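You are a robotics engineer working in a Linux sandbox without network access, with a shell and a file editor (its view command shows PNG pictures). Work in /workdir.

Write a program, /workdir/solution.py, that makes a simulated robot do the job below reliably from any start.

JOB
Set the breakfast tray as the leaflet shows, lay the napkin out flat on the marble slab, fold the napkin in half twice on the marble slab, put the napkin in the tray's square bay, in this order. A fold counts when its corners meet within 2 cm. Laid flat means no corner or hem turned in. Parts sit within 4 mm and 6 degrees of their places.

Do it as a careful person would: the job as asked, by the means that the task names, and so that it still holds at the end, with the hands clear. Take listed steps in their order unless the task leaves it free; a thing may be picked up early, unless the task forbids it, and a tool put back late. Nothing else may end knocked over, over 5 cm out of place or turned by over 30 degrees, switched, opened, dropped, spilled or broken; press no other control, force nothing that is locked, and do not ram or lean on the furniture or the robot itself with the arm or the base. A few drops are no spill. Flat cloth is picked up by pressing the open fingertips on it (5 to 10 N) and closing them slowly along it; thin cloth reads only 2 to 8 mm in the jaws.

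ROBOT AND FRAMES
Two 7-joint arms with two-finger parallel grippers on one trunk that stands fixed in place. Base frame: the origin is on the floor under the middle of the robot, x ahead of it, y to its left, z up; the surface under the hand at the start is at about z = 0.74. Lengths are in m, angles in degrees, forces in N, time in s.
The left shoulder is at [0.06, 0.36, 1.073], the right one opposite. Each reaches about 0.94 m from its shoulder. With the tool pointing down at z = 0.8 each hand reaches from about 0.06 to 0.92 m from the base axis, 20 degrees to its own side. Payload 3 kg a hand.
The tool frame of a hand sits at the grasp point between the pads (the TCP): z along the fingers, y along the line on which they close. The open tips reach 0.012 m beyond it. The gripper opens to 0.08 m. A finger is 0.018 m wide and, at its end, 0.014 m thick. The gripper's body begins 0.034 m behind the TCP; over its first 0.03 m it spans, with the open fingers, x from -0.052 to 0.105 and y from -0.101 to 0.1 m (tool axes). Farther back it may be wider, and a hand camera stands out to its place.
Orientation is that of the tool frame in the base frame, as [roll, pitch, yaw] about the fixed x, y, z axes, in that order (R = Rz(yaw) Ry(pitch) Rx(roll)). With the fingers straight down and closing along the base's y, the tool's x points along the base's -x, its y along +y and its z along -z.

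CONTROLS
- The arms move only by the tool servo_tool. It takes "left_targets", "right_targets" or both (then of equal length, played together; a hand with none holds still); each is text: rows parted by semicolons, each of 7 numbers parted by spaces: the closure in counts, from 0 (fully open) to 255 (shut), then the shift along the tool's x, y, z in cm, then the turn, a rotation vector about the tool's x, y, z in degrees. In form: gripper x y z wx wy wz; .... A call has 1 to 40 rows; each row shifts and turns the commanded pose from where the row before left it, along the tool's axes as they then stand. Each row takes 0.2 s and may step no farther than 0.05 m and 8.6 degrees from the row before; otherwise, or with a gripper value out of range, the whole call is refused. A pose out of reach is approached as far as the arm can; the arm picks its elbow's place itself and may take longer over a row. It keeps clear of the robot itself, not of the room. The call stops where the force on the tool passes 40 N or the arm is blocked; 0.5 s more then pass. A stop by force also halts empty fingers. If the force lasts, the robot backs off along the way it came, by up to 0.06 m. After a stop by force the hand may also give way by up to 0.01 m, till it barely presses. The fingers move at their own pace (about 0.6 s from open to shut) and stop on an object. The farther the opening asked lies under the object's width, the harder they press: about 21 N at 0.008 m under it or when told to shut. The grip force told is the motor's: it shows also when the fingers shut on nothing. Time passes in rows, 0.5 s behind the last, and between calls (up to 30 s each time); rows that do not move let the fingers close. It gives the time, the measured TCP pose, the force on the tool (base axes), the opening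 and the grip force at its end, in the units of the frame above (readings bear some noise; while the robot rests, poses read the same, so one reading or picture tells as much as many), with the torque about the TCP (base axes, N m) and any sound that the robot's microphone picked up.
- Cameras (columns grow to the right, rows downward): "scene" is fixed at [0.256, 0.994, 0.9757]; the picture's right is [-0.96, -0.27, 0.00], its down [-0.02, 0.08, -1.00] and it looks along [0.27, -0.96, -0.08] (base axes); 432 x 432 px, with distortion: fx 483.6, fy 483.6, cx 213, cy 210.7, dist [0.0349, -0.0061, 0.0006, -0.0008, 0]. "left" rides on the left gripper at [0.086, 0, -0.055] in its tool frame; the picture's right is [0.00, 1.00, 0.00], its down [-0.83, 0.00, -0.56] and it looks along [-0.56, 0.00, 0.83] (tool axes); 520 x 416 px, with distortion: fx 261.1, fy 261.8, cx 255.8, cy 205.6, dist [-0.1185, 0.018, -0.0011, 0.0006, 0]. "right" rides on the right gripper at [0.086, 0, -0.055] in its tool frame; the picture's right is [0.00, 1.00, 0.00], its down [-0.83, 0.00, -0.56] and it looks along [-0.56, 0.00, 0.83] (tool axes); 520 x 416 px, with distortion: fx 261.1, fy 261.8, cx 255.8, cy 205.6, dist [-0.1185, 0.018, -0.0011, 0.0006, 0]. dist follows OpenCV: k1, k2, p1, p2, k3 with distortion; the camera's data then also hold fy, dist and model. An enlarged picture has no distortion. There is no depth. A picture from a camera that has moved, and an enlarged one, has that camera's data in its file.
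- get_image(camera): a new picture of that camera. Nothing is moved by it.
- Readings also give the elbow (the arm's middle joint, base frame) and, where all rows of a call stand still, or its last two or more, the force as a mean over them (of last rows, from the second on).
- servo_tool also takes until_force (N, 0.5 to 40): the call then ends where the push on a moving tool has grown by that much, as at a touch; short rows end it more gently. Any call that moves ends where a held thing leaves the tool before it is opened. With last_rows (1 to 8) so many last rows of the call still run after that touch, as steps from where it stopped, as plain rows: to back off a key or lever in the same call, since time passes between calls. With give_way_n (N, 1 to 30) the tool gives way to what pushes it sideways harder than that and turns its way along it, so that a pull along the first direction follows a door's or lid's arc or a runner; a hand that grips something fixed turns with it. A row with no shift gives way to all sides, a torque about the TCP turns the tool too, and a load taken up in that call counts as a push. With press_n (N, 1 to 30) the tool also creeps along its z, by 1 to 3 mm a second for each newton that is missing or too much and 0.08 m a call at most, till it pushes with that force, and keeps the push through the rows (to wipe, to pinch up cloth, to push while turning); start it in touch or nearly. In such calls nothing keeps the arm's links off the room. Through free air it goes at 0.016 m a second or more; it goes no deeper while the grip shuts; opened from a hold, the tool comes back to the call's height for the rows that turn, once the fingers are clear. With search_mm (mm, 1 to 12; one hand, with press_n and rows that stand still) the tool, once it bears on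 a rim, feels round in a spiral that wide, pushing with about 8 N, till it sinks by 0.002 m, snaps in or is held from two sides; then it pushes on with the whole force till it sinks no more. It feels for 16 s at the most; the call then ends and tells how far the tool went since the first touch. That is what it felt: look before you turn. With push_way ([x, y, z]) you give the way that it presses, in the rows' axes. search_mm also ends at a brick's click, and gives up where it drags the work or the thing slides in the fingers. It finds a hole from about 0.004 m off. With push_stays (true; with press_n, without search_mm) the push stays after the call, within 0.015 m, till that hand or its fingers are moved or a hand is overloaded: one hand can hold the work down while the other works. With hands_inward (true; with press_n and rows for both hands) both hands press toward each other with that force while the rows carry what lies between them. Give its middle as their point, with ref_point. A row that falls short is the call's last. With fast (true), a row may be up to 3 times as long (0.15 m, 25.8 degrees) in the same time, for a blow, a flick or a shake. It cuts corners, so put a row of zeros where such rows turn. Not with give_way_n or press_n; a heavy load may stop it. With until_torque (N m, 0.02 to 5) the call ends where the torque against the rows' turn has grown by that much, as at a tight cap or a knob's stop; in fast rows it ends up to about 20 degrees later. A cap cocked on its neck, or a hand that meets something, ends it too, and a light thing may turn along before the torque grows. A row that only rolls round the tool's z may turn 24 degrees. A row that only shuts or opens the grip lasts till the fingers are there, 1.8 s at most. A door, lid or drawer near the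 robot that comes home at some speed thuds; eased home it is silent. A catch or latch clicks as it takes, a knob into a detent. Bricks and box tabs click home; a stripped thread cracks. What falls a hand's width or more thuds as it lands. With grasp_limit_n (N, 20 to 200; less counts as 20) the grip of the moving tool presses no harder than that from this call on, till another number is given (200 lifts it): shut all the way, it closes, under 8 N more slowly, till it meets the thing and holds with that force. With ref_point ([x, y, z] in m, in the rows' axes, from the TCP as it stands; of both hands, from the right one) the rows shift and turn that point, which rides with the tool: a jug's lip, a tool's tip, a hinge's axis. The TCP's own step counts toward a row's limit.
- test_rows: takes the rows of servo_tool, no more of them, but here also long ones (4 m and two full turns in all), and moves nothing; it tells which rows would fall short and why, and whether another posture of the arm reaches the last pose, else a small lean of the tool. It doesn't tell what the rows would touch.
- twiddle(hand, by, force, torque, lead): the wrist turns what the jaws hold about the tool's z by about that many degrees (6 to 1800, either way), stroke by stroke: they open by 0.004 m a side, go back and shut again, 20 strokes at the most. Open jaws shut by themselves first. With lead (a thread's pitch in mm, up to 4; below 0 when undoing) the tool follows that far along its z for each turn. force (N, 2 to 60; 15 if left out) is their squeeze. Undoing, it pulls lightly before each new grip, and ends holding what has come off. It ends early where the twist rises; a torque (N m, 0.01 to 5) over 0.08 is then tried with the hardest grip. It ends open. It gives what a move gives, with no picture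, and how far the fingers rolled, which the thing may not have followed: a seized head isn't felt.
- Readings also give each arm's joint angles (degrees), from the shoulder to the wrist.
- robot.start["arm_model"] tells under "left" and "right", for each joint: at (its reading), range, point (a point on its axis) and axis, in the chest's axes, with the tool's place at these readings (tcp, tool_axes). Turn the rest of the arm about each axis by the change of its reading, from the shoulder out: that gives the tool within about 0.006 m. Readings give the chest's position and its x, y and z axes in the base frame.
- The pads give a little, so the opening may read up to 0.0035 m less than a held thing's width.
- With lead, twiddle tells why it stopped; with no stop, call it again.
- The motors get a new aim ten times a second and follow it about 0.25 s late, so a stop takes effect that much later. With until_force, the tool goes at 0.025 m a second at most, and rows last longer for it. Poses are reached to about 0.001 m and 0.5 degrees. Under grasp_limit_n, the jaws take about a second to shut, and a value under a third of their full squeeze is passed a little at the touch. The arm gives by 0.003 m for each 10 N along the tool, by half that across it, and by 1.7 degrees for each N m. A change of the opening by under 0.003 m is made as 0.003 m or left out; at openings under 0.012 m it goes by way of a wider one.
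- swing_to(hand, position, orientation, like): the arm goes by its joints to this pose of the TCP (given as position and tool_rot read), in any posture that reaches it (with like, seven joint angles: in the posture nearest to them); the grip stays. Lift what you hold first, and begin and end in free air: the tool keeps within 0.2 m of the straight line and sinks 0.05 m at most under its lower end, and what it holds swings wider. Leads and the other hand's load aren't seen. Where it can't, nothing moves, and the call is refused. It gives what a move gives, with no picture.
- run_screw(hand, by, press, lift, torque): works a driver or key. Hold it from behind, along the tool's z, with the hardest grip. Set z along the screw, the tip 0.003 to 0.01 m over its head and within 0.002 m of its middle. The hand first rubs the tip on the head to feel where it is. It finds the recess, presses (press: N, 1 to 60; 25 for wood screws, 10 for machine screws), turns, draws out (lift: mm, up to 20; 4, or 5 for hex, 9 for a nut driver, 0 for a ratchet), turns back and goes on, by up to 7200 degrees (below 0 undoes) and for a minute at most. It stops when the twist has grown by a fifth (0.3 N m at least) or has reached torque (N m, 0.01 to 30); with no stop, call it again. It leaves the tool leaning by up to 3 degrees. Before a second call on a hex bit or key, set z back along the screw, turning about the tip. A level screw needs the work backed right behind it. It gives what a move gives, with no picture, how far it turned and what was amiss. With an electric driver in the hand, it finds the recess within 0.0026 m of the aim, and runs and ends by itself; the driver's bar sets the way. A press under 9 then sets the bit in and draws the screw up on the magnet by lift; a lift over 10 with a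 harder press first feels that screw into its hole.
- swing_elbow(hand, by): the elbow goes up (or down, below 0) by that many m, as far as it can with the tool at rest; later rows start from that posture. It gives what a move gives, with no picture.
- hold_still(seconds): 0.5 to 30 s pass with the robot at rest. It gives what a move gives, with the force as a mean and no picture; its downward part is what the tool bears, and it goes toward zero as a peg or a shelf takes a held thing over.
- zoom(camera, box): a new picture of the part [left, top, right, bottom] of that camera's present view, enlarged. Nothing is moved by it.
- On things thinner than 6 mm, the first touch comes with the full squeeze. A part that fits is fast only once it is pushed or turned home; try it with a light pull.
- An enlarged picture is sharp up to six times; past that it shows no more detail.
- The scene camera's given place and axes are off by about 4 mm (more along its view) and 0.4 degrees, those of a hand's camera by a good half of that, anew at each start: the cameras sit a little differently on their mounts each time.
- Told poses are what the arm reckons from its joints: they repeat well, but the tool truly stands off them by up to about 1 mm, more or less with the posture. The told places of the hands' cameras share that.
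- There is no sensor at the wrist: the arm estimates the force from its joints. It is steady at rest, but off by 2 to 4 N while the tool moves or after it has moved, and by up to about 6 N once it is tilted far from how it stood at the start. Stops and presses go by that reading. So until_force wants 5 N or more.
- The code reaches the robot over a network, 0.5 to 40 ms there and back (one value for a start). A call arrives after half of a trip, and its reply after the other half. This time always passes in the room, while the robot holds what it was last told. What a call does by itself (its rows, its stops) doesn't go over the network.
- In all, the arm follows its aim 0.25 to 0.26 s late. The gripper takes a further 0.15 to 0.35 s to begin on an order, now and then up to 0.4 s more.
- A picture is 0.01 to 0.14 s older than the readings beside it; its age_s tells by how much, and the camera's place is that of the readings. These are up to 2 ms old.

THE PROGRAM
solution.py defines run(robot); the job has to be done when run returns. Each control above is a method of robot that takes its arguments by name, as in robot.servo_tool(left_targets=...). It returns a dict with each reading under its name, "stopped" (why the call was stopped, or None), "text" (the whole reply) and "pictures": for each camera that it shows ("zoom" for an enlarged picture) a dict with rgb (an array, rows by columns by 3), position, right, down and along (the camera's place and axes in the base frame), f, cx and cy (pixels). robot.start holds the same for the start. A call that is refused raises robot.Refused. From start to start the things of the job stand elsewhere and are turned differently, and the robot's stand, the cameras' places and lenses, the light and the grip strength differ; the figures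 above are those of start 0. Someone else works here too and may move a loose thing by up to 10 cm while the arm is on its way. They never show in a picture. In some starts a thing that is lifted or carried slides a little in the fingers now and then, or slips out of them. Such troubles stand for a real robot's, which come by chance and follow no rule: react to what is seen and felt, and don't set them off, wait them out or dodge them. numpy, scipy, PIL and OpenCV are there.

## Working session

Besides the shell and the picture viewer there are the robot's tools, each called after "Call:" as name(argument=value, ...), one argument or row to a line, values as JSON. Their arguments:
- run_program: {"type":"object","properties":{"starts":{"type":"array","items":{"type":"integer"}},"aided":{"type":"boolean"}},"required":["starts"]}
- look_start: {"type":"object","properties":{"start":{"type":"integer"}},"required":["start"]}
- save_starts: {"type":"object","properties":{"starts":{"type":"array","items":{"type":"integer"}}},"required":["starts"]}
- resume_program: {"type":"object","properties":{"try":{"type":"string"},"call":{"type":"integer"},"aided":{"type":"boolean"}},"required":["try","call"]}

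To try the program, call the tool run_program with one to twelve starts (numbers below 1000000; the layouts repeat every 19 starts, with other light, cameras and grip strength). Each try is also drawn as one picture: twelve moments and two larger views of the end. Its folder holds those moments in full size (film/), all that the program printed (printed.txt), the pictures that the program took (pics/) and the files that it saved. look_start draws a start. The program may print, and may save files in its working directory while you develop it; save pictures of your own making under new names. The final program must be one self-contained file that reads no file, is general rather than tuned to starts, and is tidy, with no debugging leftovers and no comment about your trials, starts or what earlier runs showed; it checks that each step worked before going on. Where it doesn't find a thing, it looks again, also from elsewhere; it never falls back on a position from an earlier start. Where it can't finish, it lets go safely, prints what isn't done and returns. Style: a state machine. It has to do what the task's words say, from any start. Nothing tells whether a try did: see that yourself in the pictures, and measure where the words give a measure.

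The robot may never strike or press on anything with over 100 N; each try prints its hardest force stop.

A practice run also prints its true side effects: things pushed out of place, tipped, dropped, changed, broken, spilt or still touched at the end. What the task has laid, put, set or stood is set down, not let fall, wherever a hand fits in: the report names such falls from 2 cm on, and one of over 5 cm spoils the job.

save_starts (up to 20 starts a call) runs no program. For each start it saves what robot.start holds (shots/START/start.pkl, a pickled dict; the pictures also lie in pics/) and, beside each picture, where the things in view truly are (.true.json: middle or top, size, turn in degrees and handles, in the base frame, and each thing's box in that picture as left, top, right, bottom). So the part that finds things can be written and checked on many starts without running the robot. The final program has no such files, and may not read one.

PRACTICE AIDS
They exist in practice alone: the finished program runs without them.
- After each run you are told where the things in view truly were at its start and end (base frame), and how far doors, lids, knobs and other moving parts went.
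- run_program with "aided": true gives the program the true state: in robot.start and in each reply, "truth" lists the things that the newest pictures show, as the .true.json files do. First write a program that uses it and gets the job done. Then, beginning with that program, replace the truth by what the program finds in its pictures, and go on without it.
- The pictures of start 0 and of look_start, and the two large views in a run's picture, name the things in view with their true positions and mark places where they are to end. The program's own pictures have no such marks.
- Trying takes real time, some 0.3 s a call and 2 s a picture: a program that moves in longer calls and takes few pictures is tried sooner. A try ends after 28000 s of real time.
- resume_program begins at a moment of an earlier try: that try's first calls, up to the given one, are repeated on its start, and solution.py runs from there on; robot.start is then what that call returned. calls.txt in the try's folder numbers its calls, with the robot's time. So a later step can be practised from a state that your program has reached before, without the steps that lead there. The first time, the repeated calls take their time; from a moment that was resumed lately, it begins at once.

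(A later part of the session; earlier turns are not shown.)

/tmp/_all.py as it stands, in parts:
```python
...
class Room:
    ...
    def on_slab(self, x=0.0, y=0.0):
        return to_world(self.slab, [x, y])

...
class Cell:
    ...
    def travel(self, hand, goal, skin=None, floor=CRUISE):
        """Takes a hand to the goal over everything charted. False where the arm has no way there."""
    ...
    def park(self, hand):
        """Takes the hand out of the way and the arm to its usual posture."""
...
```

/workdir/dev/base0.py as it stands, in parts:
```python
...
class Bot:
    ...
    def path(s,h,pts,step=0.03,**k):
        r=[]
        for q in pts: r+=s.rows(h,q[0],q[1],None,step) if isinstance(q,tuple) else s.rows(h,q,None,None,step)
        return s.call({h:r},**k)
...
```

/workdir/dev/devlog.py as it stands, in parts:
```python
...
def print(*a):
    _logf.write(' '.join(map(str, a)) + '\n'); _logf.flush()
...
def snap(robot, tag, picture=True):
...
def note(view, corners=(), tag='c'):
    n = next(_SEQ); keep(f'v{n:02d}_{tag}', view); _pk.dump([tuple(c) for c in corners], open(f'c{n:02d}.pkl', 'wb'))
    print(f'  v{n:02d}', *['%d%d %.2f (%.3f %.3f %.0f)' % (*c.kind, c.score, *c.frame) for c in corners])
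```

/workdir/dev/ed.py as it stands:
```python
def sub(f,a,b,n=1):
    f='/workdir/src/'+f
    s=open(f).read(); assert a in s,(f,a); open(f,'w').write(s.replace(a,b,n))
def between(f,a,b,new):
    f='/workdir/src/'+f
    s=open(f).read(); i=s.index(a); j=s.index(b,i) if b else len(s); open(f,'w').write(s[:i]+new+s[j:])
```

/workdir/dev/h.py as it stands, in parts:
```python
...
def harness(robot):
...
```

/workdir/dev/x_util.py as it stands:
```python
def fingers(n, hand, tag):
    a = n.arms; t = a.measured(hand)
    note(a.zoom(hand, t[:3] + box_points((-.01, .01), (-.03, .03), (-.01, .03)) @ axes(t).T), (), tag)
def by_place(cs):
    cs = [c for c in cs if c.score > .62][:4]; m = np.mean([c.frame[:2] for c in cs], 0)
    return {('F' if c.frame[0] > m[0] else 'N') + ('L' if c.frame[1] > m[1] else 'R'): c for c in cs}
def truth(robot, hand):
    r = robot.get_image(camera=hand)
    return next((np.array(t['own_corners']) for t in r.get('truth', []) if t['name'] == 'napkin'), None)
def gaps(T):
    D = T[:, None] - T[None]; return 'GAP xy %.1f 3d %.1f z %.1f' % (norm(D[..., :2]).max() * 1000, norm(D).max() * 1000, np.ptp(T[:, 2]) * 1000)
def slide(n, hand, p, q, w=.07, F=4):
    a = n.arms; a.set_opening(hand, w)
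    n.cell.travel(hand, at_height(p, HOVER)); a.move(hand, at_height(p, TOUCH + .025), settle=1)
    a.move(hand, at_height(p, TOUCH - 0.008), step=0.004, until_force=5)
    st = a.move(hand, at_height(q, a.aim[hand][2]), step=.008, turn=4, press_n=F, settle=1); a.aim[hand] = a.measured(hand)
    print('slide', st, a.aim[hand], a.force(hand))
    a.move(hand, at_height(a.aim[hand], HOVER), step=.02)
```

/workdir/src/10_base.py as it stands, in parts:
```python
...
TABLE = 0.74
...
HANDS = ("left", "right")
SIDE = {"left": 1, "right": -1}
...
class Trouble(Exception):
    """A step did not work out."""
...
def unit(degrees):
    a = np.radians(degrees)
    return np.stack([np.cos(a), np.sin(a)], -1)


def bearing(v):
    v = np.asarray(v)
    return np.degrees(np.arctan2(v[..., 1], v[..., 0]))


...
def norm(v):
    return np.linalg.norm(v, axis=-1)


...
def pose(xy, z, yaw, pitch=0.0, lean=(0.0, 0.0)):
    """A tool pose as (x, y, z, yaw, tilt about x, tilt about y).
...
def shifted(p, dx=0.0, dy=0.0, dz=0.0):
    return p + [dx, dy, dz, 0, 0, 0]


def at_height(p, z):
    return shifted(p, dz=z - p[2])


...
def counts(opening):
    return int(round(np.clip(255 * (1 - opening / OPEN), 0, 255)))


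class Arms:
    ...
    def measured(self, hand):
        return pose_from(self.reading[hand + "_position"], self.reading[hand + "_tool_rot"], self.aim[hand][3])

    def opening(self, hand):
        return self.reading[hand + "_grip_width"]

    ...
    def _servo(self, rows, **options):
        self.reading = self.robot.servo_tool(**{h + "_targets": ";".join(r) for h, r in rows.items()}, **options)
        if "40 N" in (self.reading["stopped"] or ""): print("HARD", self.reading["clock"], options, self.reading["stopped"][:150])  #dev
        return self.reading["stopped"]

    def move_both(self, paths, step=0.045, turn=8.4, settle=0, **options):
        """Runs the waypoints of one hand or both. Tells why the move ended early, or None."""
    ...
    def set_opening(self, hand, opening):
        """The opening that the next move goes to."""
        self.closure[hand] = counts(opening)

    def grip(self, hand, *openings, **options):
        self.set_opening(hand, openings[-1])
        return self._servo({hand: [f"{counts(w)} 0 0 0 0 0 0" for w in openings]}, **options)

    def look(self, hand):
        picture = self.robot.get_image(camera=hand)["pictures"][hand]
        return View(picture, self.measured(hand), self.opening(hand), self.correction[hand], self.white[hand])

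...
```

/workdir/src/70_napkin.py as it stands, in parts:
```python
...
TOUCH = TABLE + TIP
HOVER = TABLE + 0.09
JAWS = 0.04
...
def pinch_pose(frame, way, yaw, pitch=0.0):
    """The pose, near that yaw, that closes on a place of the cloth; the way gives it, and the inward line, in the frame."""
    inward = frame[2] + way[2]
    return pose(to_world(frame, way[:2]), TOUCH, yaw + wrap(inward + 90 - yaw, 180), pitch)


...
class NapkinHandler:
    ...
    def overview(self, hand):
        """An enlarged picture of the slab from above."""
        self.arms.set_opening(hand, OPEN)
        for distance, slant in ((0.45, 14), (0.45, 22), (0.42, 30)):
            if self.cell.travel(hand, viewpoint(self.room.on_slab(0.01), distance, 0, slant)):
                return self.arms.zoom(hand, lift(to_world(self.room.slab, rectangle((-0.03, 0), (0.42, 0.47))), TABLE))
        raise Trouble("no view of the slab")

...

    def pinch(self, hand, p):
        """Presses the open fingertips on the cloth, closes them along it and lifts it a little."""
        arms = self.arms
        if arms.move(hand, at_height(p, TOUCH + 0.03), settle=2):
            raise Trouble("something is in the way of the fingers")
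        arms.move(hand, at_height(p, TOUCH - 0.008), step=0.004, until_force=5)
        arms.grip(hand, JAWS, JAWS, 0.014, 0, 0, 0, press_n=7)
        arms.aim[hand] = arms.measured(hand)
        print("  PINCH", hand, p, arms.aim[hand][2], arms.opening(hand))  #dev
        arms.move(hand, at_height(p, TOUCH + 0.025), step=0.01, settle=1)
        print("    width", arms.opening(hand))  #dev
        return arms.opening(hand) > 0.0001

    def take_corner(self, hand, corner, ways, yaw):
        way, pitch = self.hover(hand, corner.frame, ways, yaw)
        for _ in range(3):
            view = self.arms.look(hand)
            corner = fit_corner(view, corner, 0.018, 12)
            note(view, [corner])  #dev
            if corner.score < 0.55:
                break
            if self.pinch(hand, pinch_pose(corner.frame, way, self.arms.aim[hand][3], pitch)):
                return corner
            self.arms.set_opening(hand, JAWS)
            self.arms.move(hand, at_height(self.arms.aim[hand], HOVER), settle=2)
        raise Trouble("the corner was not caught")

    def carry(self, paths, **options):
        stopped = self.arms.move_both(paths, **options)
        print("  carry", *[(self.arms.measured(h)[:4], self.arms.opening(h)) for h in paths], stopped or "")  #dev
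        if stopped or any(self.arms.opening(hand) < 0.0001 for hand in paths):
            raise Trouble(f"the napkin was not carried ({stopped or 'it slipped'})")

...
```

```bash
cd /workdir && cat src/20_calib.py src/25_outlines.py src/30_parts.py dev/h.py dev/mkh.py dev/see.py dev/ed.py dev/lib.py dev/clib.py
```

```text
# ---------------------------------------------------------------- camera calibration

def redness(tones):
    """High on the napkin's red and pink checks, about zero on marble, wood and paper."""
    return tones[..., 0] - tones[..., 1]


def marble_tint(views, grid):
    """The colour cast of a camera, from its views of the slab."""
    tones = np.concatenate([t[seen] for t, seen in (view.tones_at(lift(grid, TABLE)) for view in views)])
    return views[0].white + np.median(tones[redness(tones) < np.median(redness(tones)) + 0.01, :2], 0)


def vein_matches(views, grid):
    """Pairs of pixels, in two views each, that show the same piece of the marble's veins."""
    half, slack = 20, 9
    plans = []
    for view in views:
        tones, seen = view.tones_at(lift(grid, TABLE))
        grey = tones[..., 2]
        tint = ndimage.gaussian_filter(norm(tones[..., :2] - np.median(tones[seen, :2], 0)), 3)
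        usable = ndimage.binary_erosion(seen & (tint < 0.06), iterations=4)
        plans.append((ndimage.gaussian_filter(grey, 1.0) - ndimage.gaussian_filter(grey, 4), usable))
    matches = []
    for a, b in ((a, b) for a in range(len(views)) for b in range(a)):
        both = ndimage.minimum_filter(plans[a][1] & plans[b][1], 2 * half + 9, mode="constant")
        both[:half + slack] = both[-half - slack:] = both[:, :half + slack] = both[:, -half - slack:] = False
        spots = np.argwhere(both[::16, ::16]) * 16
        found = []
        for i, j in spots:
            r = half + slack
            score = cv2.matchTemplate(plans[b][0][i - r:i + r + 1, j - r:j + r + 1],
                                      plans[a][0][i - half:i + half + 1, j - half:j + half + 1], cv2.TM_CCOEFF_NORMED)
            u, v = np.unravel_index(score.argmax(), score.shape)
            if score[u, v] < 0.65 or not (0 < u < 2 * slack and 0 < v < 2 * slack):
                continue
            near = score[u - 1:u + 2, v - 1:v + 2]
            slope = np.array([near[2, 1] - near[0, 1], near[1, 2] - near[1, 0]]) / 2
            twist = (near[2, 2] + near[0, 0] - near[0, 2] - near[2, 0]) / 4
            bend = -np.array([[near[2, 1] - 2 * near[1, 1] + near[0, 1], twist],
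                              [twist, near[1, 2] - 2 * near[1, 1] + near[1, 0]]])
            if np.linalg.eigvalsh(bend)[0] > 0.015:
                shift = np.array([u, v]) - slack + np.linalg.solve(bend, slope)
                found.append((grid[i, j], grid[i, j] + shift * (grid[1, 0, 0] - grid[0, 0, 0])))
        if found:
            here, there = np.array(found).transpose(1, 0, 2)
            matches.append((views[a], views[a].project(lift(here, TABLE)),
                            views[b], views[b].project(lift(there, TABLE))))
    return matches


def calibrate(views, grid):
    """The shift and turn of a camera on its mount that make its views of the slab agree, or None."""
    spread = np.array([0.003] * 3 + [np.radians(0.3)] * 3)
    to_tool = np.mean([v.tool[:3] + axes(v.tool) @ CAMERA_AT - v.told_position for v in views], 0)
    mount = np.zeros(6)

    def gaps(x):
        for view in views:
            view.correct(np.append(x * spread, to_tool))
        apart = [a.ground(here) - b.ground(there) for a, here, b, there in matches]
        return np.concatenate([np.concatenate(apart).ravel() / 0.0004, x * 2])

    for _ in range(2):
        matches = vein_matches(views, grid)
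        if len(matches) < 3 or sum(len(m[1]) for m in matches) < 40:
            return None
        mount = optimize.least_squares(gaps, mount, loss="soft_l1").x
    return np.append(mount * spread, to_tool) if np.median(np.abs(gaps(mount))) < 1.5 else None
# ---------------------------------------------------------------- finding the slab, the tray and the leaflet

SLAB = np.array([0.41, 0.45])
TRAY = np.array([0.356, 0.222])
DECK, TRAY_FLOOR = 0.7575, 0.747
BAY, BAY_SIDE = np.array([-0.067, 0.0]), 0.206
WELLS = {"egg cup": (0.1228, 0.0, 0.0225), "honey pot": (0.1388, 0.072, 0.0235), "beaker": (0.1388, -0.072, 0.0245),
         "salt shaker": (0.0668, 0.07, 0.0165), "butter pot": (0.0628, 0.0, 0.0185),
         "pepper shaker": (0.0668, -0.07, 0.0165)}
LEAFLET_WIDTH, LEAFLET_DEPTH, LEAFLET_FACE = 0.42, 0.193, 0.3
LEAFLET_RISE = np.array([0.4695, 0.0, 0.883])
BROWNER, PALER, DARKER = (1.5, 3.0, 0.0), (-4.0, -4.0, 0.0), (0.0, 0.0, -3.5)


def line_edges(corners, change, gap, closed=False):
    """Rows of point, outward normal and inward change of tone, along corners that run anticlockwise."""
    corners = np.array(corners, float)
    rows = []
    for a, b in zip(corners, np.roll(corners, -1, 0) if closed else corners[1:]):
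        n = max(2, int(norm(b - a) / gap))
        for share in (np.arange(n) + 0.5) / n:
            rows.append([*(a + share * (b - a)), 0, *unit(bearing(b - a) - 90), 0, *change])
    return np.reshape(rows, (-1, 3, 3))


def rectangle(middle, size):
    return np.add(middle, np.multiply([(-1, -1), (1, -1), (1, 1), (-1, 1)], size) / 2)


def on_level(edges, z):
    return edges + [[0, 0, z], [0, 0, 0], [0, 0, 0]]


def slab_edges():
    far_right, far_left = rectangle((0, 0), SLAB)[1:3] * [0.6, 1]
    near_right, near_left = rectangle((0, 0), SLAB)[[0, 3]]
    return on_level(line_edges([far_left, near_left, near_right, far_right], PALER, 0.015), TABLE)


def tray_edges(gap, filled=()):
    edges = [line_edges(rectangle((0, 0), TRAY - [0.008, 0]), BROWNER, 3 * gap, closed=True),
             line_edges(rectangle(BAY, BAY_SIDE), DARKER, 2 * gap, closed=True)]
    edges[0] = edges[0][np.abs(edges[0][:, 0, 0]) < 0.16]
    for name, (x, y, r) in WELLS.items():
        if name not in filled:
            ring = unit(np.linspace(0, 360, int(2 * np.pi * r / gap), endpoint=False))
            edges.append(np.stack([lift([x, y] + r * ring, 0), lift(ring, 0), lift(0 * ring, DARKER[2])], 1))
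    return on_level(np.concatenate(edges), DECK)


def leaflet_edges():
    """The card's sides and the two brown trays that are printed on it, from the middle of its foot."""
    half = LEAFLET_WIDTH / 2
    edges = np.concatenate([
        line_edges([(0.01, -half), (0.2, -half)], np.negative(DARKER), 0.012),
        line_edges([(0.2, half), (0.01, half)], np.negative(DARKER), 0.012),
        line_edges(rectangle((0.0685, -0.125), (0.104, 0.064)), BROWNER, 0.012, closed=True),
        line_edges([(0.125, 0.0375), (0.0375, 0.0905), (0.016, 0.0095), (0.1065, -0.039)], BROWNER, 0.012)])
    edges[:, :2] = edges[:, :2, :1] * LEAFLET_RISE + edges[:, :2] * [0, 1, 0]
    return on_level(edges, TABLE)


def outline_score(views, edges, frames, reach):
    """How well the edges, at each of these planar frames, agree with the views, and whether enough of them show."""
    ahead, left = (lift(unit(frames[:, 2] + turn), 0) for turn in (0, 90))
    turned = edges[None, :, :2] @ np.stack([ahead, left, np.broadcast_to(UP, ahead.shape)], 1)[:, None]
    points, normals = turned[:, :, 0] + lift(frames, 0)[:, None], turned[:, :, 1]
    total = count = 0
    for view in views:
        (inner, seen), (outer, seen_too) = (view.tones_at(points + s * reach * normals) for s in (-1, 1))
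        total += np.sum(np.tanh(np.sum((inner - outer) * edges[:, 2], -1)) * (seen & seen_too), 1)
        count += np.sum(seen & seen_too, 1)
    enough = min(0.4 * len(edges), 60)
    return total / np.maximum(count, enough), np.minimum(count / enough, 1)


def frames_around(frame, spans, steps):
    ranges = [np.arange(-round(span / step), round(span / step) + 1) * step for span, step in zip(spans, steps)]
    return frame + np.stack(np.meshgrid(*ranges), -1).reshape(-1, 3)


def fit_outline(views, edges, frame, shift, turn, finest=0.001):
    """The planar frame, within that shift and turn of the given one, that suits the views best, and its score."""
    step = min(0.008, shift / 3)
    frames = frames_around(frame, (shift, shift, turn), (step, step, 400 * step))
    while True:
        reach = max(0.8 * step, 0.0007)
        scores = np.concatenate([outline_score(views, edges, frames[i:i + 2000], reach)[0]
                                 for i in range(0, len(frames), 2000)])
        frame = frames[scores.argmax()]
        if step <= finest:
            return frame, outline_score(views, edges, frame[None], 0.0015)[0][0]
        step /= 2.2
        steps = np.array([step, step, 400 * step])
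        frames = frames_around(frame, 3 * steps, steps)
# ---------------------------------------------------------------- finding the round parts

class Shape:
    """A round part: its profile (radius, height), rims and ring of holes in mm, and its colour against the marble."""

    def __init__(self, profile, rims, tint, tint_spread, holes=0.0):
        self.profile, self.rims = np.array(profile) / 1000, np.reshape(rims, (-1, 2)) / 1000
        self.radius, self.height = self.profile.max(0)
        self.holes = holes / 1000
        self.tint, self.tint_spread = np.array(tint), np.array(tint_spread)
        self.skin = np.concatenate([lift(r * unit(np.arange(0, 360, 5)), z) for r, z in self.profile])
        self.outlines = np.array([self._outline(slant) for slant in range(0, 181, 2)])

    def radius_at(self, height):
        return np.interp(height, self.profile[:, 1], self.profile[:, 0])

    def body(self, foot, axis):
        """The points of the part's skin as it stands at that foot, along that axis."""
        across = np.cross(axis, [0.6, 0.8, 0.3])
        across /= norm(across)
        return foot + self.skin[::3] @ np.array([across, np.cross(axis, across), axis])

    def _outline(self, slant):
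        """Points and outward normals of the edges that show from this far off the part's axis."""
        s, c = np.sin(np.radians(slant)), np.cos(np.radians(slant))
        plane = np.array([[0, 1, 0], [-c, 0, s]])
        offsets = self.skin - [0, 0, self.height / 2]
        flat = offsets @ plane.T / (0.13 - offsets @ [s, 0, c])[:, None]
        first = cv2.convexHull(flat.astype(np.float32), returnPoints=False)[:, 0]
        second = np.roll(first, -1)
        middle = (self.skin[first] + self.skin[second]) / 2
        on_skin = norm(middle[:, :2]) < self.radius_at(middle[:, 2]) + 0.001
        run = np.append(0, np.cumsum(norm(flat[second] - flat[first]) * on_skin + 1e-12))
        at = np.interp(np.linspace(0, run[-1], 48, endpoint=False) + run[-1] / 96, run, np.arange(len(run)))
        a, b, share = first[at.astype(int)], second[at.astype(int)], (at % 1)[:, None]
        points = [self.skin[a] + share * (self.skin[b] - self.skin[a])]
        normals = [unit(bearing(flat[b] - flat[a]) - 90) @ plane]
        for r, z in self.rims:
            outward = lift(unit(np.arange(0, 360, 20)), 0.0)
            points.append(r * outward + [0, 0, z])
            normals.append(outward)
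        return np.concatenate(points), np.concatenate(normals)

    def edges(self, view, feet, axis):
        """The edge points and normals of the part at each of these places, as the view has them."""
        sight = view.position - feet - axis * self.height / 2
        rise = np.sum(sight * axis, -1, keepdims=True)
        toward = sight - rise * axis + 1e-9
        slant = np.degrees(np.arctan2(norm(toward), rise[:, 0]))
        toward /= norm(toward)[:, None]
        frames = np.stack([toward, np.cross(axis, toward), np.broadcast_to(axis, toward.shape)], 1)
        table = self.outlines[np.round(slant / 2).astype(int)] @ frames[:, None]
        return table[:, 0] + feet[:, None], table[:, 1]

    def colour_match(self, view, points, normals, feet, axis):
        """How well the colours within the outline suit the part, from 0 to 1."""
        top = (feet + axis * self.height * 0.85)[:, None]
        inside, seen = view.tones_at(top + (points[:, :48:4] - top) * np.tile([0.3, 0.6, 0.85], 4)[:, None])
        around = view.tones_at(points[:, :48:4] + 0.006 * normals[:, :48:4])[0]
        tone = np.sum(inside * seen[..., None], 1) / np.maximum(seen.sum(1), 1)[:, None]
        tone[:, 2] -= np.median(around[..., 2], 1)
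        return 1 / (1 + (norm((tone - self.tint) / self.tint_spread) / 2.2) ** 4)

    def score(self, views, feet, axis, reach, coloured=True):
        """How well the part at each of these places agrees with the views, from 0 to 1."""
        total, weight = np.zeros(len(feet)), np.zeros(len(feet))
        for view in views:
            points, normals = self.edges(view, feet, axis)
            contrast, seen = view.contrast(points, normals, reach, sharp=coloured)
            if coloured:
                contrast, seen = contrast[:, :48], seen[:, :48]
            share = np.mean(contrast * seen, 1)
            total += share * self.colour_match(view, points, normals, feet, axis) if coloured else share
            weight += seen.mean(1)
        return total / np.maximum(weight, 0.7)

    def likely(self, views, feet, most=1200):
        """The places at which some view shows about the part's colour."""
        misfit = np.full(len(feet), np.inf)
        ring = lift(unit(np.arange(0, 360, 90)), 0.0)
        for view in views:
            top = (feet + UP * self.height * 0.85)[:, None]
            inside, seen = view.tones_at(top + ring * self.radius * 0.6)
            around = view.tones_at(top + ring * (self.radius + 0.012))[0]
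            tone = inside.mean(1) - np.median(around, 1) * [0, 0, 1]
            off = norm((tone - self.tint) / self.tint_spread)
            misfit = np.minimum(misfit, np.where(seen.all(1), off, np.inf))
        return feet[np.argsort(misfit)[:most]]

    def refine(self, views, foot, axis=UP, steps=(0.001, 0.0004, 0.00015)):
        """The place near this one, on the same level, at which the edges fit best."""
        for step in steps:
            feet = foot + lift(make_grid((-3, -3), (3, 3), 1).reshape(-1, 2) * step, 0.0)
            foot = feet[self.score(views, feet, axis, max(0.0007, 1.5 * step), coloured=False).argmax()]
        return foot

    def hole_match(self, view, feet):
        """How plainly the six dark holes show in the top of the upright part at each place, from 0 to 1."""
        rings = lift(self.holes * np.array([1, 0.4, 1.5])[:, None, None] * unit(np.arange(0, 360, 10)), self.height)
        shade = view.tones_at(feet[:, None, None] + rings)[0][..., 2].reshape(-1, 3, 6, 6)
        plain = np.concatenate([np.roll(shade[:, 0], 3, 2), shade[:, 1], shade[:, 2]], 1)
        depth = np.max(np.sort(plain, 1)[:, 1] - np.sort(shade[:, 0], 1)[:, -2], 1)
        return np.tanh(np.maximum(depth, 0) / 0.08)

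    def find_close(self, view, foot):
        """Where a close view shows the upright part, within a centimetre of this place, and how well."""
        feet = foot + lift(make_grid((-0.01, -0.01), (0.01, 0.01), 0.0008).reshape(-1, 2), 0.0)
        if self.holes:
            scores = self.hole_match(view, feet)
            if scores.max() > 0.65:
                return feet[scores.argmax()], scores.max()
        foot = self.refine([view], feet[self.score([view], feet, UP, 0.0015, coloured=False).argmax()])
        return foot, self.score([view], foot[None], UP, 0.0012, coloured=False)[0]

    def find(self, views, feet):
        """The best of these places for the upright part, and its score."""
        feet = self.likely(views, feet)
        foot = self.refine(views, feet[self.score(views, feet, UP, 0.003).argmax()])
        return foot, self.score(views, foot[None], UP, 0.002)[0]


CUP = [(19.8, 0), (20.5, 3), (20.7, 8), (12, 20), (19, 27), (24.3, 45), (23.5, 46)]
EGG = [(6, 0), (12, 3), (17, 9), (20.2, 16), (21.2, 23), (20.5, 32), (17.5, 41), (12, 49), (7.5, 52.5), (2, 54)]
POT = [(20, 0), (22.1, 2.5), (21.9, 35), (20.5, 41), (20.5, 51), (19.8, 52)]
SHAKER = [(13.7, 0), (15, 2), (14.8, 45), (13.9, 53.6), (9.9, 58)]
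SHAPES = {
    "egg cup": Shape(CUP, [(20.4, 46)], (0.25, 1.1, -0.5), (0.07, 0.3, 0.5)),
    "egg": Shape(EGG, [], (0.25, 0.26, 0.0), (0.035, 0.04, 0.4)),
    "honey pot": Shape(POT, [], (0.19, 0.8, -0.2), (0.08, 0.16, 0.4)),
    "beaker": Shape([(22, 0), (22.7, 1.5), (27.1, 65.5), (26, 66)], [(23.6, 66)], (-0.42, -0.4, -1.1), (0.15, 0.12, 0.6)),
    "butter pot": Shape([(15, 0), (16.3, 2), (16.8, 28)], [(13.4, 28)], (0.04, 0.44, -0.2), (0.05, 0.1, 0.3)),
    "salt shaker": Shape(SHAKER, [], (0.02, 0.02, 0.3), (0.04, 0.05, 0.3), holes=5.0),
    "pepper shaker": Shape(SHAKER, [], (0.03, 0.0, -0.65), (0.05, 0.06, 0.3)),
    "egg rest": Shape([(27, 0), (27, 18)], [(20, 18)], (0.21, 0.34, -0.45), (0.06, 0.08, 0.35)),
}
BASES = [{'name': '015_start5', 'slab': [0.6447, -0.062, 0.0], 'tray': [0.6367, -0.4055, 0.0], 'leaflet': [0.8147, -0.0407, -0.0096], 'left': [[0.0004, 0.0001, -0.0032, 0.002, 0.0022, 0.0043, -0.0004, -0.0004, 0.0], [0.1075, 0.095]], 'right': [[0.001, 0.0009, -0.0024, 0.0001, 0.0019, -0.0075, -0.0011, -0.0008, -0.0003], [0.0904, 0.1111]], 'cam': [-1.0323, -2.5075, 2.0927]}, {'name': '015_start6', 'slab': [0.6393, -0.0107, 0.3005], 'tray': [0.634, -0.3578, 0.6011], 'leaflet': [0.8322, 0.049, -0.0697], 'left': [[0.0002, -0.0018, -0.0056, -0.0007, -0.001, 0.003, -0.0002, 0.0006, 0.0002], [0.0896, 0.1131]], 'right': [[-0.002, 0.0021, 0.0028, -0.0064, 0.0036, 0.0028, -0.0002, 0.0012, -0.0002], [0.1704, 0.1563]], 'cam': [0.1967, 0.7942, 2.0574]}, {'name': '016_start14', 'slab': [0.5451, -0.0648, 0.0], 'tray': [0.5363, -0.408, 0.0], 'leaflet': [0.7175, 0.0196, 5.0152], 'left': [[0.0004, -0.0003, -0.0035, 0.0012, 0.0034, 0.0122, 0.0, 0.0007, 0.0002], [0.1252, 0.1542]], 'right': [[0.0015, 0.0002, -0.0014, 0.0001, 0.0036, -0.0068, 0.0, 0.0013, -0.0003], [0.1298, 0.1588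]], 'cam': [0.1689, 0.9631, 1.2353]}, {'name': '015_start4', 'slab': [0.5468, 0.0888, 0.3005], 'tray': [0.5413, -0.2584, 0.3005], 'leaflet': [0.6927, 0.0952, -1.4449], 'left': [[0.001, 0.0003, -0.002, 0.0023, 0.0022, -0.0084, -0.0003, -0.0004, -0.0001], [0.1063, 0.1405]], 'right': [[0.0004, -0.0018, 0.0012, 0.0001, -0.0019, -0.001, -0.0007, -0.0004, -0.0003], [0.1014, 0.1329]], 'cam': [-0.0067, 1.087, 1.5154]}, {'name': '015_start12', 'slab': [0.6412, -0.0604, 0.3005], 'tray': [0.6334, -0.4024, 0.0], 'leaflet': [0.8163, -0.0551, -4.5944], 'left': [[0.0021, 0.0007, -0.0009, 0.0023, 0.0018, 0.0025, 0.0004, -0.0005, 0.0001], [0.1192, 0.1276]], 'right': [[0.001, 0.0017, -0.0029, -0.0043, 0.0027, -0.0033, 0.0006, -0.0012, -0.0001], [0.1388, 0.1407]], 'cam': [0.0118, 0.71, 2.2512]}, {'name': '015_start13', 'slab': [0.5451, -0.0577, 0.0], 'tray': [0.538, -0.404, 0.3005], 'leaflet': [0.7167, -0.0489, 0.0], 'left': [[0.0008, -0.0016, 0.0031, -0.0012, -0.0003, -0.0011, -0.0003, -0.0003, -0.0], [0.1196, 0.1339]], 'right': [[-0.001, -0.0002, 0.0023, 0.002, -0.001, -0.005, -0.0011, -0.0004, -0.0002], [0.1362, 0.119]], 'cam': [-1.0906, -2.4385, 2.2146]}]
def harness(robot):
    if 'left_position' not in robot.start or 'left_joint angles' not in robot.start:
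        robot.start = robot.hold_still(seconds=0.5)
    cell = Cell(robot); a, r = cell.arms, cell.room
    for h in HANDS:
        if a.reading[h + '_gripper_force'] > 5: a.closure[h] = 255
    _SC['p'] = p = robot.get_image(camera='scene')['pictures']['scene']
    e = min(BASES, key=lambda e: norm(np.subtract(e['cam'], p['position'])))
    r.slab, r.tray, r.leaflet = (np.array(e[k]) for k in ('slab', 'tray', 'leaflet')); _SC['S'] = r.slab
    for h in HANDS: a.correction[h], a.white[h] = map(np.array, e[h])
    for n, (x, y, _) in WELLS.items(): r.parts[n] = (lift(to_world(r.tray, [x, y]), TRAY_FLOOR), UP)
    r.chart(); print('BASE', e['name'], r.slab, r.leaflet)
    return cell, NapkinHandler(cell)
import re,glob,numpy as np
T=[]
for d in ['015_start5','015_start6','016_start14','015_start4','015_start12','015_start13']+[l.strip() for l in open('/workdir/dev/bases.txt')]:
    L=open(f'/workdir/runs/{d}/log.txt').read(); A=lambda s:[float(x) for x in s.split()]
    m=re.findall(r'\[(.*?)\]',re.search(r'^slab.*',L,re.M)[0]); e=dict(name=d,slab=A(m[0]),tray=A(m[1]),leaflet=A(m[2]))
    for h in ('left','right'): e[h]=[A(x) for x in re.findall(r'\[(.*?)\]',re.search(f'^calib {h}.*',L,re.M)[0])]
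    import json; e['cam']=json.load(open(f'/workdir/runs/{d}/pics/000_scene.json'))['position']
    T.append(e)
open('/workdir/dev/h.py','w').write('BASES = '+repr(T)+'''
def harness(robot):
    if 'left_position' not in robot.start or 'left_joint angles' not in robot.start:
        robot.start = robot.hold_still(seconds=0.5)
    cell = Cell(robot); a, r = cell.arms, cell.room
    for h in HANDS:
        if a.reading[h + '_gripper_force'] > 5: a.closure[h] = 255
    _SC['p'] = p = robot.get_image(camera='scene')['pictures']['scene']
    e = min(BASES, key=lambda e: norm(np.subtract(e['cam'], p['position'])))
    r.slab, r.tray, r.leaflet = (np.array(e[k]) for k in ('slab', 'tray', 'leaflet')); _SC['S'] = r.slab
    for h in HANDS: a.correction[h], a.white[h] = map(np.array, e[h])
    for n, (x, y, _) in WELLS.items(): r.parts[n] = (lift(to_world(r.tray, [x, y]), TRAY_FLOOR), UP)
    r.chart(); print('BASE', e['name'], r.slab, r.leaflet)
    return cell, NapkinHandler(cell)
''')
import sys; sys.path.insert(0,'/workdir/dev')
from clib import *
import re
# usage: see.py cols scale run[:glob,glob] ...   (zoomed views are drawn as plans)
cols=int(sys.argv[1]); sc=float(sys.argv[2]); ims=[]
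for a in sys.argv[3:]:
    d,_,g=a.partition(':'); 
    for d in sorted(glob.glob('/workdir/runs/'+d+('*' if d.endswith('_') else ''))):
        fs=[f for gg in (g or '[sv][0-9][0-9]*_*').split(',') for f in glob.glob(f'{d}/{gg}')]
        for f in sorted(set(fs),key=lambda f:int(re.match(r'\d+',os.path.basename(f)[1:])[0])):
            n=os.path.basename(f)[:-4]
            if f.endswith('png'): im=cv2.imread(f)[...,::-1]
            else:
                v=V(d,n); cf=f'{d}/c{n[1:].split("_")[0]}.pkl'; cs=[Corner(*c) for c in pickle.load(open(cf,'rb'))] if os.path.exists(cf) else []
                im=v.rgb.copy()
                for k in cs:
                    p=np.round(v.project(lift(to_world(k.frame,[[.05,0],[0,0],[0,.05]]),CLOTH))).astype(np.int32)
                    cv2.polylines(im,[p],False,(0,255,0) if k.score>.7 else (0,128,255),1)
                im=up(im)
            im=cv2.resize(im,(int(520*sc),int(416*sc)),interpolation=cv2.INTER_AREA)
            ims.append(lab(im,d.split('start')[-1]+' '+n))
mont(ims,cols,'/workdir/view/a.png')
def sub(f,a,b,n=1):
    f='/workdir/src/'+f
    s=open(f).read(); assert a in s,(f,a); open(f,'w').write(s.replace(a,b,n))
def between(f,a,b,new):
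    f='/workdir/src/'+f
    s=open(f).read(); i=s.index(a); j=s.index(b,i) if b else len(s); open(f,'w').write(s[:i]+new+s[j:])
import sys,pickle,glob,os,json,time
import numpy as np, cv2
sys.path.insert(0,'/workdir/dev')
from mont import mont
np.set_printoptions(precision=4, suppress=True, linewidth=200)
def source(upto='9'):
    g={}
    src='\n\n'.join(open(f).read() for f in sorted(glob.glob('/workdir/src/*.py')) if os.path.basename(f)<upto+'~')
    open('/tmp/_all.py','w').write(src)
    exec(compile(src,'/tmp/_all.py','exec'),g)
    return g
G=source()
globals().update({k:v for k,v in G.items() if not k.startswith('__')})
def V(d,n,cw=None):
    if not d.startswith('/'): d='/workdir/runs/'+d
    x=pickle.load(open(f'{d}/{n}.pkl','rb'))
    if cw is None: cw=x.get('cw',(np.zeros(9),np.array([.11,.12])))
    return View(x['pic'],x['tool'],x['opening'],*cw)
NM={'blue coffee beaker':'beaker','small honey pot':'honey pot','yellow egg cup':'egg cup','boiled egg':'egg','salt shaker':'salt shaker','pepper shaker':'pepper shaker','green butter pot':'butter pot','wooden egg rest':'egg rest'}
def up(im): return np.ascontiguousarray(im[::-1,::-1])
def lab(im,t):
    im=np.ascontiguousarray(im); cv2.putText(im,str(t),(5,20),0,.6,(0,255,0),2); return im
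import sys; sys.path.insert(0,'/workdir/dev')
from lib import *
def P(f,white=(.11,.12)):
    pic=json.load(open(f+'.json')); pic['rgb']=cv2.imread(f+'.png')[...,::-1]
    return View(pic,pose((0,0),3,0),.08,np.zeros(9),np.array(white))
def plan(v,c,half=.27,res=.0012,corners=(),pts=(),z=.742,txt=''):
    g=make_grid(np.array(c[:2])-half,np.array(c[:2])+half,res)[::-1,::-1]
    im=np.ascontiguousarray(v.sample(v.rgb,v.project(lift(g,z))))
    px=lambda p:(int(round((g[0,0,1]-p[1])/res)),int(round((g[0,0,0]-p[0])/res)))
    for k in corners:
        a,b,d=to_world(k.frame,[[.05,0],[0,0],[0,.05]])
        col=(0,255,0) if k.score>.7 else (0,128,255)
        cv2.line(im,px(a),px(b),col,1);cv2.line(im,px(b),px(d),col,1); cv2.putText(im,'%d%d %.2f'%(*k.kind,k.score),px(b),0,.45,col,1)
    for p in pts: cv2.circle(im,px(p),3,(255,255,0),1)
    return lab(im,txt)
```

View /workdir/start0/pics/000_right.png

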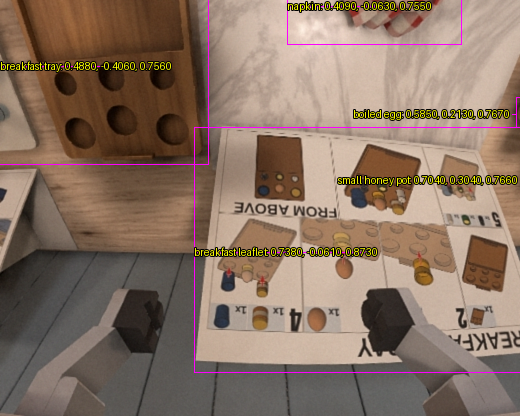

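```bash
cd /workdir && cat runs/033_start14/log.txt | cut -c1-200 | head -90; ls runs/033_start14; python3 dev/see.py 4 0.8 033_start14
```

```text
BASE 016_start14 [ 0.5451 -0.0648  0.    ] [0.7175 0.0196 5.0152]
NAP before [[0.587, 0.102, 0.758], [0.609, -0.205, 0.754], [0.614, -0.217, 0.744], [0.598, 0.093, 0.75]] 0.51 0.758
slide None [ 0.5103 -0.0449  0.7534 89.6     0.2    -0.0014] [ 2.2 -0.9  2.2]
  v01
NAP turned [[0.356, 0.035, 0.758], [0.663, 0.023, 0.754], [0.676, 0.027, 0.744], [0.366, 0.046, 0.75]] 0.51 0.758
  joints right [-33.9, -23.3, 4.7, 143.2, 2.0, 59.9, -30.7]
True
  v03
True
  v04
  PINCH left [  0.3746   0.0318   0.752  -92.8763 -11.9849   0.6022] 0.7551 0.0081
    width 0.0078
  v05
  PINCH right [ 0.3678 -0.103   0.752  87.1237 11.9849 -0.6022] 0.7549 0.0
    width 0.0
  v06
NAP held [[0.373, 0.035, 0.766], [0.64, 0.014, 0.754], [0.653, 0.018, 0.744], [0.374, 0.035, 0.771]] 0.48 0.778
  carry (array([  0.354 ,   0.0329,   0.8193, -92.9894]), 0.0078) (array([ 0.3469, -0.1014,  0.8176, 86.8417]), 0.0) 
CRASH Traceback (most recent call last):
  File "solution.py", line 1591, in run
    _run(robot)
    ~~~~^^^^^^^
  File "solution.py", line 1558, in run
    both(c - .02 * u, .08, yaw); both(c, .16, yaw); T = snap(robot, 'up')
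    ~~~~^^^^^^^^^^^^^^^^^^^^^^^
  File "solution.py", line 1557, in both
    def both(c, z, yaw): n.carry({h: [pose(c + SIDE[h] * unit(yaw + 90) * span / 2, TABLE + z, yaw - 90 * SIDE[h]) + LEAN[h]] for h in HANDS}, step=.015, settle=1)
                         ~~~~~~~^^^^^^^^^^^^^^^^^^^^^^^^^^^^^^^^^^^^^^^^^^^^^^^^^^^^^^^^^^^^^^^^^^^^^^^^^^^^^^^^^^^^^^^^^^^^^^^^^^^^^^^^^^^^^^^^^^^^^^^^^^^^^^^^^^^
  File "solution.py", line 1355, in carry
    raise Trouble(f"the napkin was not carried ({stopped or 'it slipped'})")
<run_path>.Trouble: the napkin was not carried (it slipped)

c01.pkl
c03.pkl
c04.pkl
c05.pkl
c06.pkl
calls.txt
film
film.png
log.txt
pics
printed.txt
s00_before.png
s02_turned.png
s07_held.png
solution.py
v01_turned.pkl
v03_hover.pkl
v04_hover.pkl
v05_held.pkl
v06_held.pkl
```

View /workdir/view/a.png

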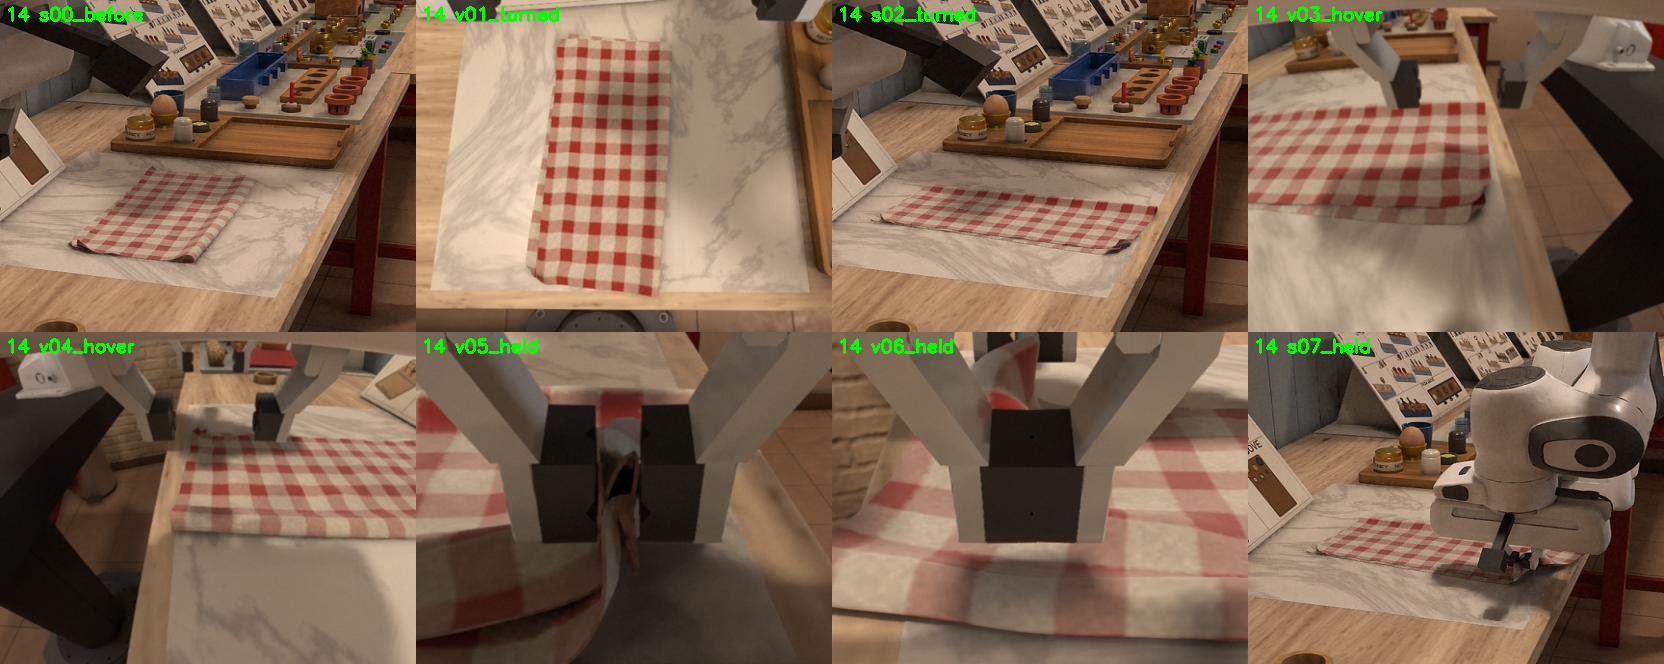

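```bash
cd /workdir && python3 - <<'E'
import sys; sys.path.insert(0,'dev')
from ed import *
between('70_napkin.py','    def pinch(self, hand, p):','    def take_corner','''    def pinch(self, poses):
        """Presses the open fingertips of one hand or both on the cloth, closes them along it and lifts it a little."""
        arms = self.arms
        if arms.move_both({hand: [at_height(p, p[2] + 0.03)] for hand, p in poses.items()}, settle=2):
            raise Trouble("something is in the way of the fingers")
        arms.move_both({hand: [shifted(p, dz=-0.008)] for hand, p in poses.items()}, step=0.004, until_force=5)
        arms.grip(poses, JAWS, JAWS, 0.014, 0, 0, 0, press_n=7)
        arms.aim.update({hand: arms.measured(hand) for hand in poses})
        print("  PINCH", *[(hand, p, arms.aim[hand][2], arms.opening(hand)) for hand, p in poses.items()])  #dev
        arms.move_both({hand: [shifted(p, dz=0.025)] for hand, p in poses.items()}, step=0.01, settle=1)
        print("    width", *[arms.opening(hand) for hand in poses])  #dev
        return all(arms.opening(hand) > 0.0001 for hand in poses)

''')
sub('70_napkin.py','self.pinch(hand, pinch_pose(corner.frame, way, self.arms.aim[hand][3], pitch))','self.pinch({hand: pinch_pose(corner.frame, way, self.arms.aim[hand][3], pitch)})')
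between('10_base.py','    def grip(self, hand','    def look(','''    def grip(self, hands, *openings, **options):
        """Takes the fingers of these hands through the openings while the arms stand still."""
        for hand in hands:
            self.set_opening(hand, openings[-1])
        return self._servo({hand: [f"{counts(w)} 0 0 0 0 0 0" for w in openings] for hand in hands}, **options)

''')
sub('50_tray.py','arms.grip(hand,','arms.grip([hand],',5)
E
grep -n "\.grip(" src/*.py | cut -c1-120
cat > dev/x_fold2.py <<'E'
def run(robot):
    cell, n = harness(robot); a, room = cell.arms, cell.room
    T = snap(robot, 'before')
    L, R = T[[0, 3], :2].mean(0), T[[1, 2], :2].mean(0); yaw = bearing(L - R) - 90; u = unit(yaw)
    slide(n, 'right', pose((L + R) / 2 - .078 * u, TOUCH, yaw - 45), pose(room.on_slab(-.025, .02), TOUCH, 45))
    note(n.overview('right'), (), 'turned'); T = snap(robot, 'turned'); cell.park('right')
    N, F = T[[0, 3], :2].mean(0), T[[1, 2], :2].mean(0); yaw = bearing(F - N); u, w = unit(yaw), unit(yaw + 90)
    INS = .016
    P = {'left': pose(N + .008 * u - INS * w, TOUCH, yaw - 90), 'right': pose(N + .006 * u - .138 * w, TOUCH, yaw + 90)}
    LEAN = {h: np.append(np.zeros(4), pose((0, 0), 0, 0, 0, 12 * SIDE[h] * w)[4:]) for h in HANDS}
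    for h in HANDS:
        a.set_opening(h, JAWS); print(cell.travel(h, at_height(P[h] + LEAN[h], HOVER))); note(a.look(h), (), 'hover')
    n.pinch({h: P[h] + LEAN[h] for h in HANDS})
    for h in HANDS: fingers(n, h, 'held')
    T = snap(robot, 'held')
    span = norm((a.aim['left'] - a.aim['right'])[:2]); c = (a.aim['left'][:2] + a.aim['right'][:2]) / 2
    def both(c, z, yaw): n.carry({h: [pose(c + SIDE[h] * unit(yaw + 90) * span / 2, TABLE + z, yaw - 90 * SIDE[h]) + LEAN[h]] for h in HANDS}, step=.015, settle=1)
    both(c - .02 * u, .08, yaw); both(c, .16, yaw); T = snap(robot, 'up')
    for k, (back, z) in enumerate(((.11, .135), (.06, .10), (.025, .065), (0.005, .04), (0, .022))):
        F = T[[1, 2], :2].mean(0)
        both(F - (back + .012) * u - (INS + span / 2) * w, z, yaw); T = snap(robot, 'k%d' % k)
        if k in (1, 3): note(a.look('left'), (), 'k%d' % k); note(a.look('right'), (), 'k%d' % k)
    fingers(n, 'left', 'end')
    for h in HANDS: a.set_opening(h, .03)
    a.move_both({h: [a.aim[h]] for h in HANDS}, settle=3)
    fingers(n, 'left', 'open'); snap(robot, 'open')
    a.move_both({h: [shifted(a.aim[h], *(.035 * u))] for h in HANDS}, step=.008)
    a.move_both({h: [at_height(a.aim[h], HOVER)] for h in HANDS}, step=.02)
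    note(a.look('left'), (), 'after')
    cell.park('left'); note(n.overview('right'), (), 'fold2'); print(gaps(snap(robot, 'fold2')))
E
python3 dev/build.py dev/h.py dev/x_util.py dev/x_fold2.py
```

```text
src/50_tray.py:205:        arms.grip([hand], 2 * shape.radius - 0.014, grasp_limit_n=20 if name == "egg" else 200)
src/50_tray.py:234:        arms.grip([hand], 2 * SHAPES[name].radius + 0.01)
src/70_napkin.py:64:        arms.grip(poses, JAWS, JAWS, 0.014, 0, 0, 0, press_n=7)
1612 lines
```

Call:
resume_program(
  try="026_start5",
  call=346,
  aided=true,
)

```text
start 5: the program ran to its end; ended at 562 s after 60 calls; force stops 0; side effects: none; picture: runs/034_start5/film.png
truly, at the start (base frame, m): blue coffee beaker middle [0.81, 0.248, 0.773], turned 38.0 degrees; small honey pot middle [0.751, 0.333, 0.766], turned -120.0 degrees; yellow egg cup middle [0.634, 0.227, 0.763], turned -93.0 degrees; boiled egg middle [0.71, 0.234, 0.767], turned -140.0 degrees; salt shaker middle [0.544, 0.224, 0.769], turned 178.0 degrees; pepper shaker middle [0.489, 0.233, 0.769], turned -145.0 degrees; napkin middle [0.638, -0.044, 0.756], its own corners [[0.654, -0.016, 0.741], [0.733, -0.039, 0.743], [0.705, -0.144, 0.742], [0.497, 0.008, 0.741]], 34% lying open; marble slab top [0.645, -0.06, 0.74], turned 90.0 degrees; tray's square bay top [0.571, -0.406, 0.747], turned -90.0 degrees; short roof peg middle [0.5, 0.697, 0.767], turned -90.0 degrees; short roof peg middle [0.545, 0.697, 0.767], turned -90.0 degrees; fat ball middle [0.505, 0.61, 0.781], turned -90.0 degrees; fat ball middle [0.505, 0.53, 0.781], turned -90.0 degrees; joinery board middle [0.63, 0.775, 0.759], turned -90.0 degrees; feeder floor middle [0.685, 0.775, 0.776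], turned -90.0 degrees; fat ball middle [0.505, 0.45, 0.781], turned -90.0 degrees
truly, at the end (base frame, m): blue coffee beaker middle [0.777, -0.478, 0.78], turned -111.0 degrees; small honey pot middle [0.776, -0.335, 0.773], turned 136.0 degrees; yellow egg cup middle [0.761, -0.405, 0.77], turned -123.0 degrees; boiled egg middle [0.761, -0.405, 0.802], turned 161.0 degrees; salt shaker middle [0.705, -0.335, 0.776], turned 148.0 degrees; pepper shaker middle [0.705, -0.476, 0.776], turned 155.0 degrees; green butter pot middle [0.701, -0.406, 0.761], turned 7.0 degrees; napkin middle [0.63, -0.06, 0.745], its own corners [[0.72, 0.029, 0.746], [0.692, 0.032, 0.754], [0.696, 0.022, 0.741], [0.607, -0.111, 0.759]], 26% lying open; marble slab top [0.645, -0.06, 0.74], turned 90.0 degrees; tray's square bay top [0.571, -0.406, 0.747], turned -90.0 degrees; fat ball middle [0.505, 0.61, 0.781], turned -90.0 degrees; red feeder roof middle [0.675, 0.5, 0.78], turned 0.0 degrees; breakfast leaflet middle [0.913, -0.038, 0.873], turned -89.0 degrees; wooden egg rest middle [0.61, 0.32, 0.749], turned -90.0 degrees; joinery board middle [0.63, 0.775, 0.759], turned -90.0 degrees
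```

Call:
resume_program(
  try="027_start14",
  call=566,
  aided=true,
)

```text
start 14: the program ran to its end; ended at 899 s after 59 calls; force stops 0; side effects: none; picture: runs/035_start14/film.png
truly, at the start (base frame, m): blue coffee beaker middle [0.377, 0.318, 0.773], turned 169.0 degrees; small honey pot middle [0.515, 0.179, 0.766], turned 90.0 degrees; yellow egg cup middle [0.602, 0.244, 0.763], turned -98.0 degrees; boiled egg middle [0.398, 0.233, 0.767], turned -148.0 degrees; salt shaker middle [0.496, 0.252, 0.769], turned -28.0 degrees; pepper shaker middle [0.653, 0.354, 0.769], turned -22.0 degrees; green butter pot middle [0.453, 0.33, 0.754], turned 93.0 degrees; napkin middle [0.494, -0.045, 0.753], its own corners [[0.527, -0.013, 0.741], [0.595, -0.073, 0.741], [0.525, -0.192, 0.741], [0.347, 0.01, 0.741]], 38% lying open; marble slab top [0.545, -0.06, 0.74], turned 90.0 degrees; tray's square bay top [0.471, -0.406, 0.747], turned -90.0 degrees; wooden egg rest middle [0.51, 0.32, 0.749], turned -90.0 degrees; red feeder roof middle [0.575, 0.5, 0.78], turned 0.0 degrees; fat ball middle [0.405, 0.45, 0.781], turned -90.0 degrees; breakfast tray middle [0.538, -0.406, 0.756], turned -90.0 degrees; breakfast leaflet middle [0.814, 0.033, 0.873], turned -85.0 degrees; fat ball middle [0.405, 0.53, 0.781], turned -90.0 degrees
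truly, at the end (base frame, m): blue coffee beaker middle [0.676, -0.477, 0.78], turned 19.0 degrees; small honey pot middle [0.676, -0.335, 0.773], turned 153.0 degrees; yellow egg cup middle [0.661, -0.406, 0.77], turned -111.0 degrees; boiled egg middle [0.661, -0.406, 0.802], turned 152.0 degrees; salt shaker middle [0.606, -0.336, 0.776], turned -118.0 degrees; pepper shaker middle [0.605, -0.475, 0.776], turned -22.0 degrees; green butter pot middle [0.6, -0.405, 0.761], turned -162.0 degrees; napkin middle [0.517, -0.058, 0.744], its own corners [[0.623, 0.02, 0.745], [0.589, 0.025, 0.746], [0.596, 0.023, 0.742], [0.432, -0.116, 0.752]], 27% lying open; marble slab top [0.545, -0.06, 0.74], turned 90.0 degrees; tray's square bay top [0.471, -0.406, 0.747], turned -90.0 degrees; fat ball middle [0.405, 0.53, 0.781], turned -90.0 degrees; fat ball middle [0.405, 0.45, 0.781], turned -90.0 degrees; red feeder roof middle [0.575, 0.5, 0.78], turned 0.0 degrees; joinery board middle [0.53, 0.775, 0.759], turned -90.0 degrees; wooden egg rest middle [0.51, 0.32, 0.749], turned -90.0 degrees; breakfast leaflet middle [0.814, 0.033, 0.873], turned -85.0 degrees
```

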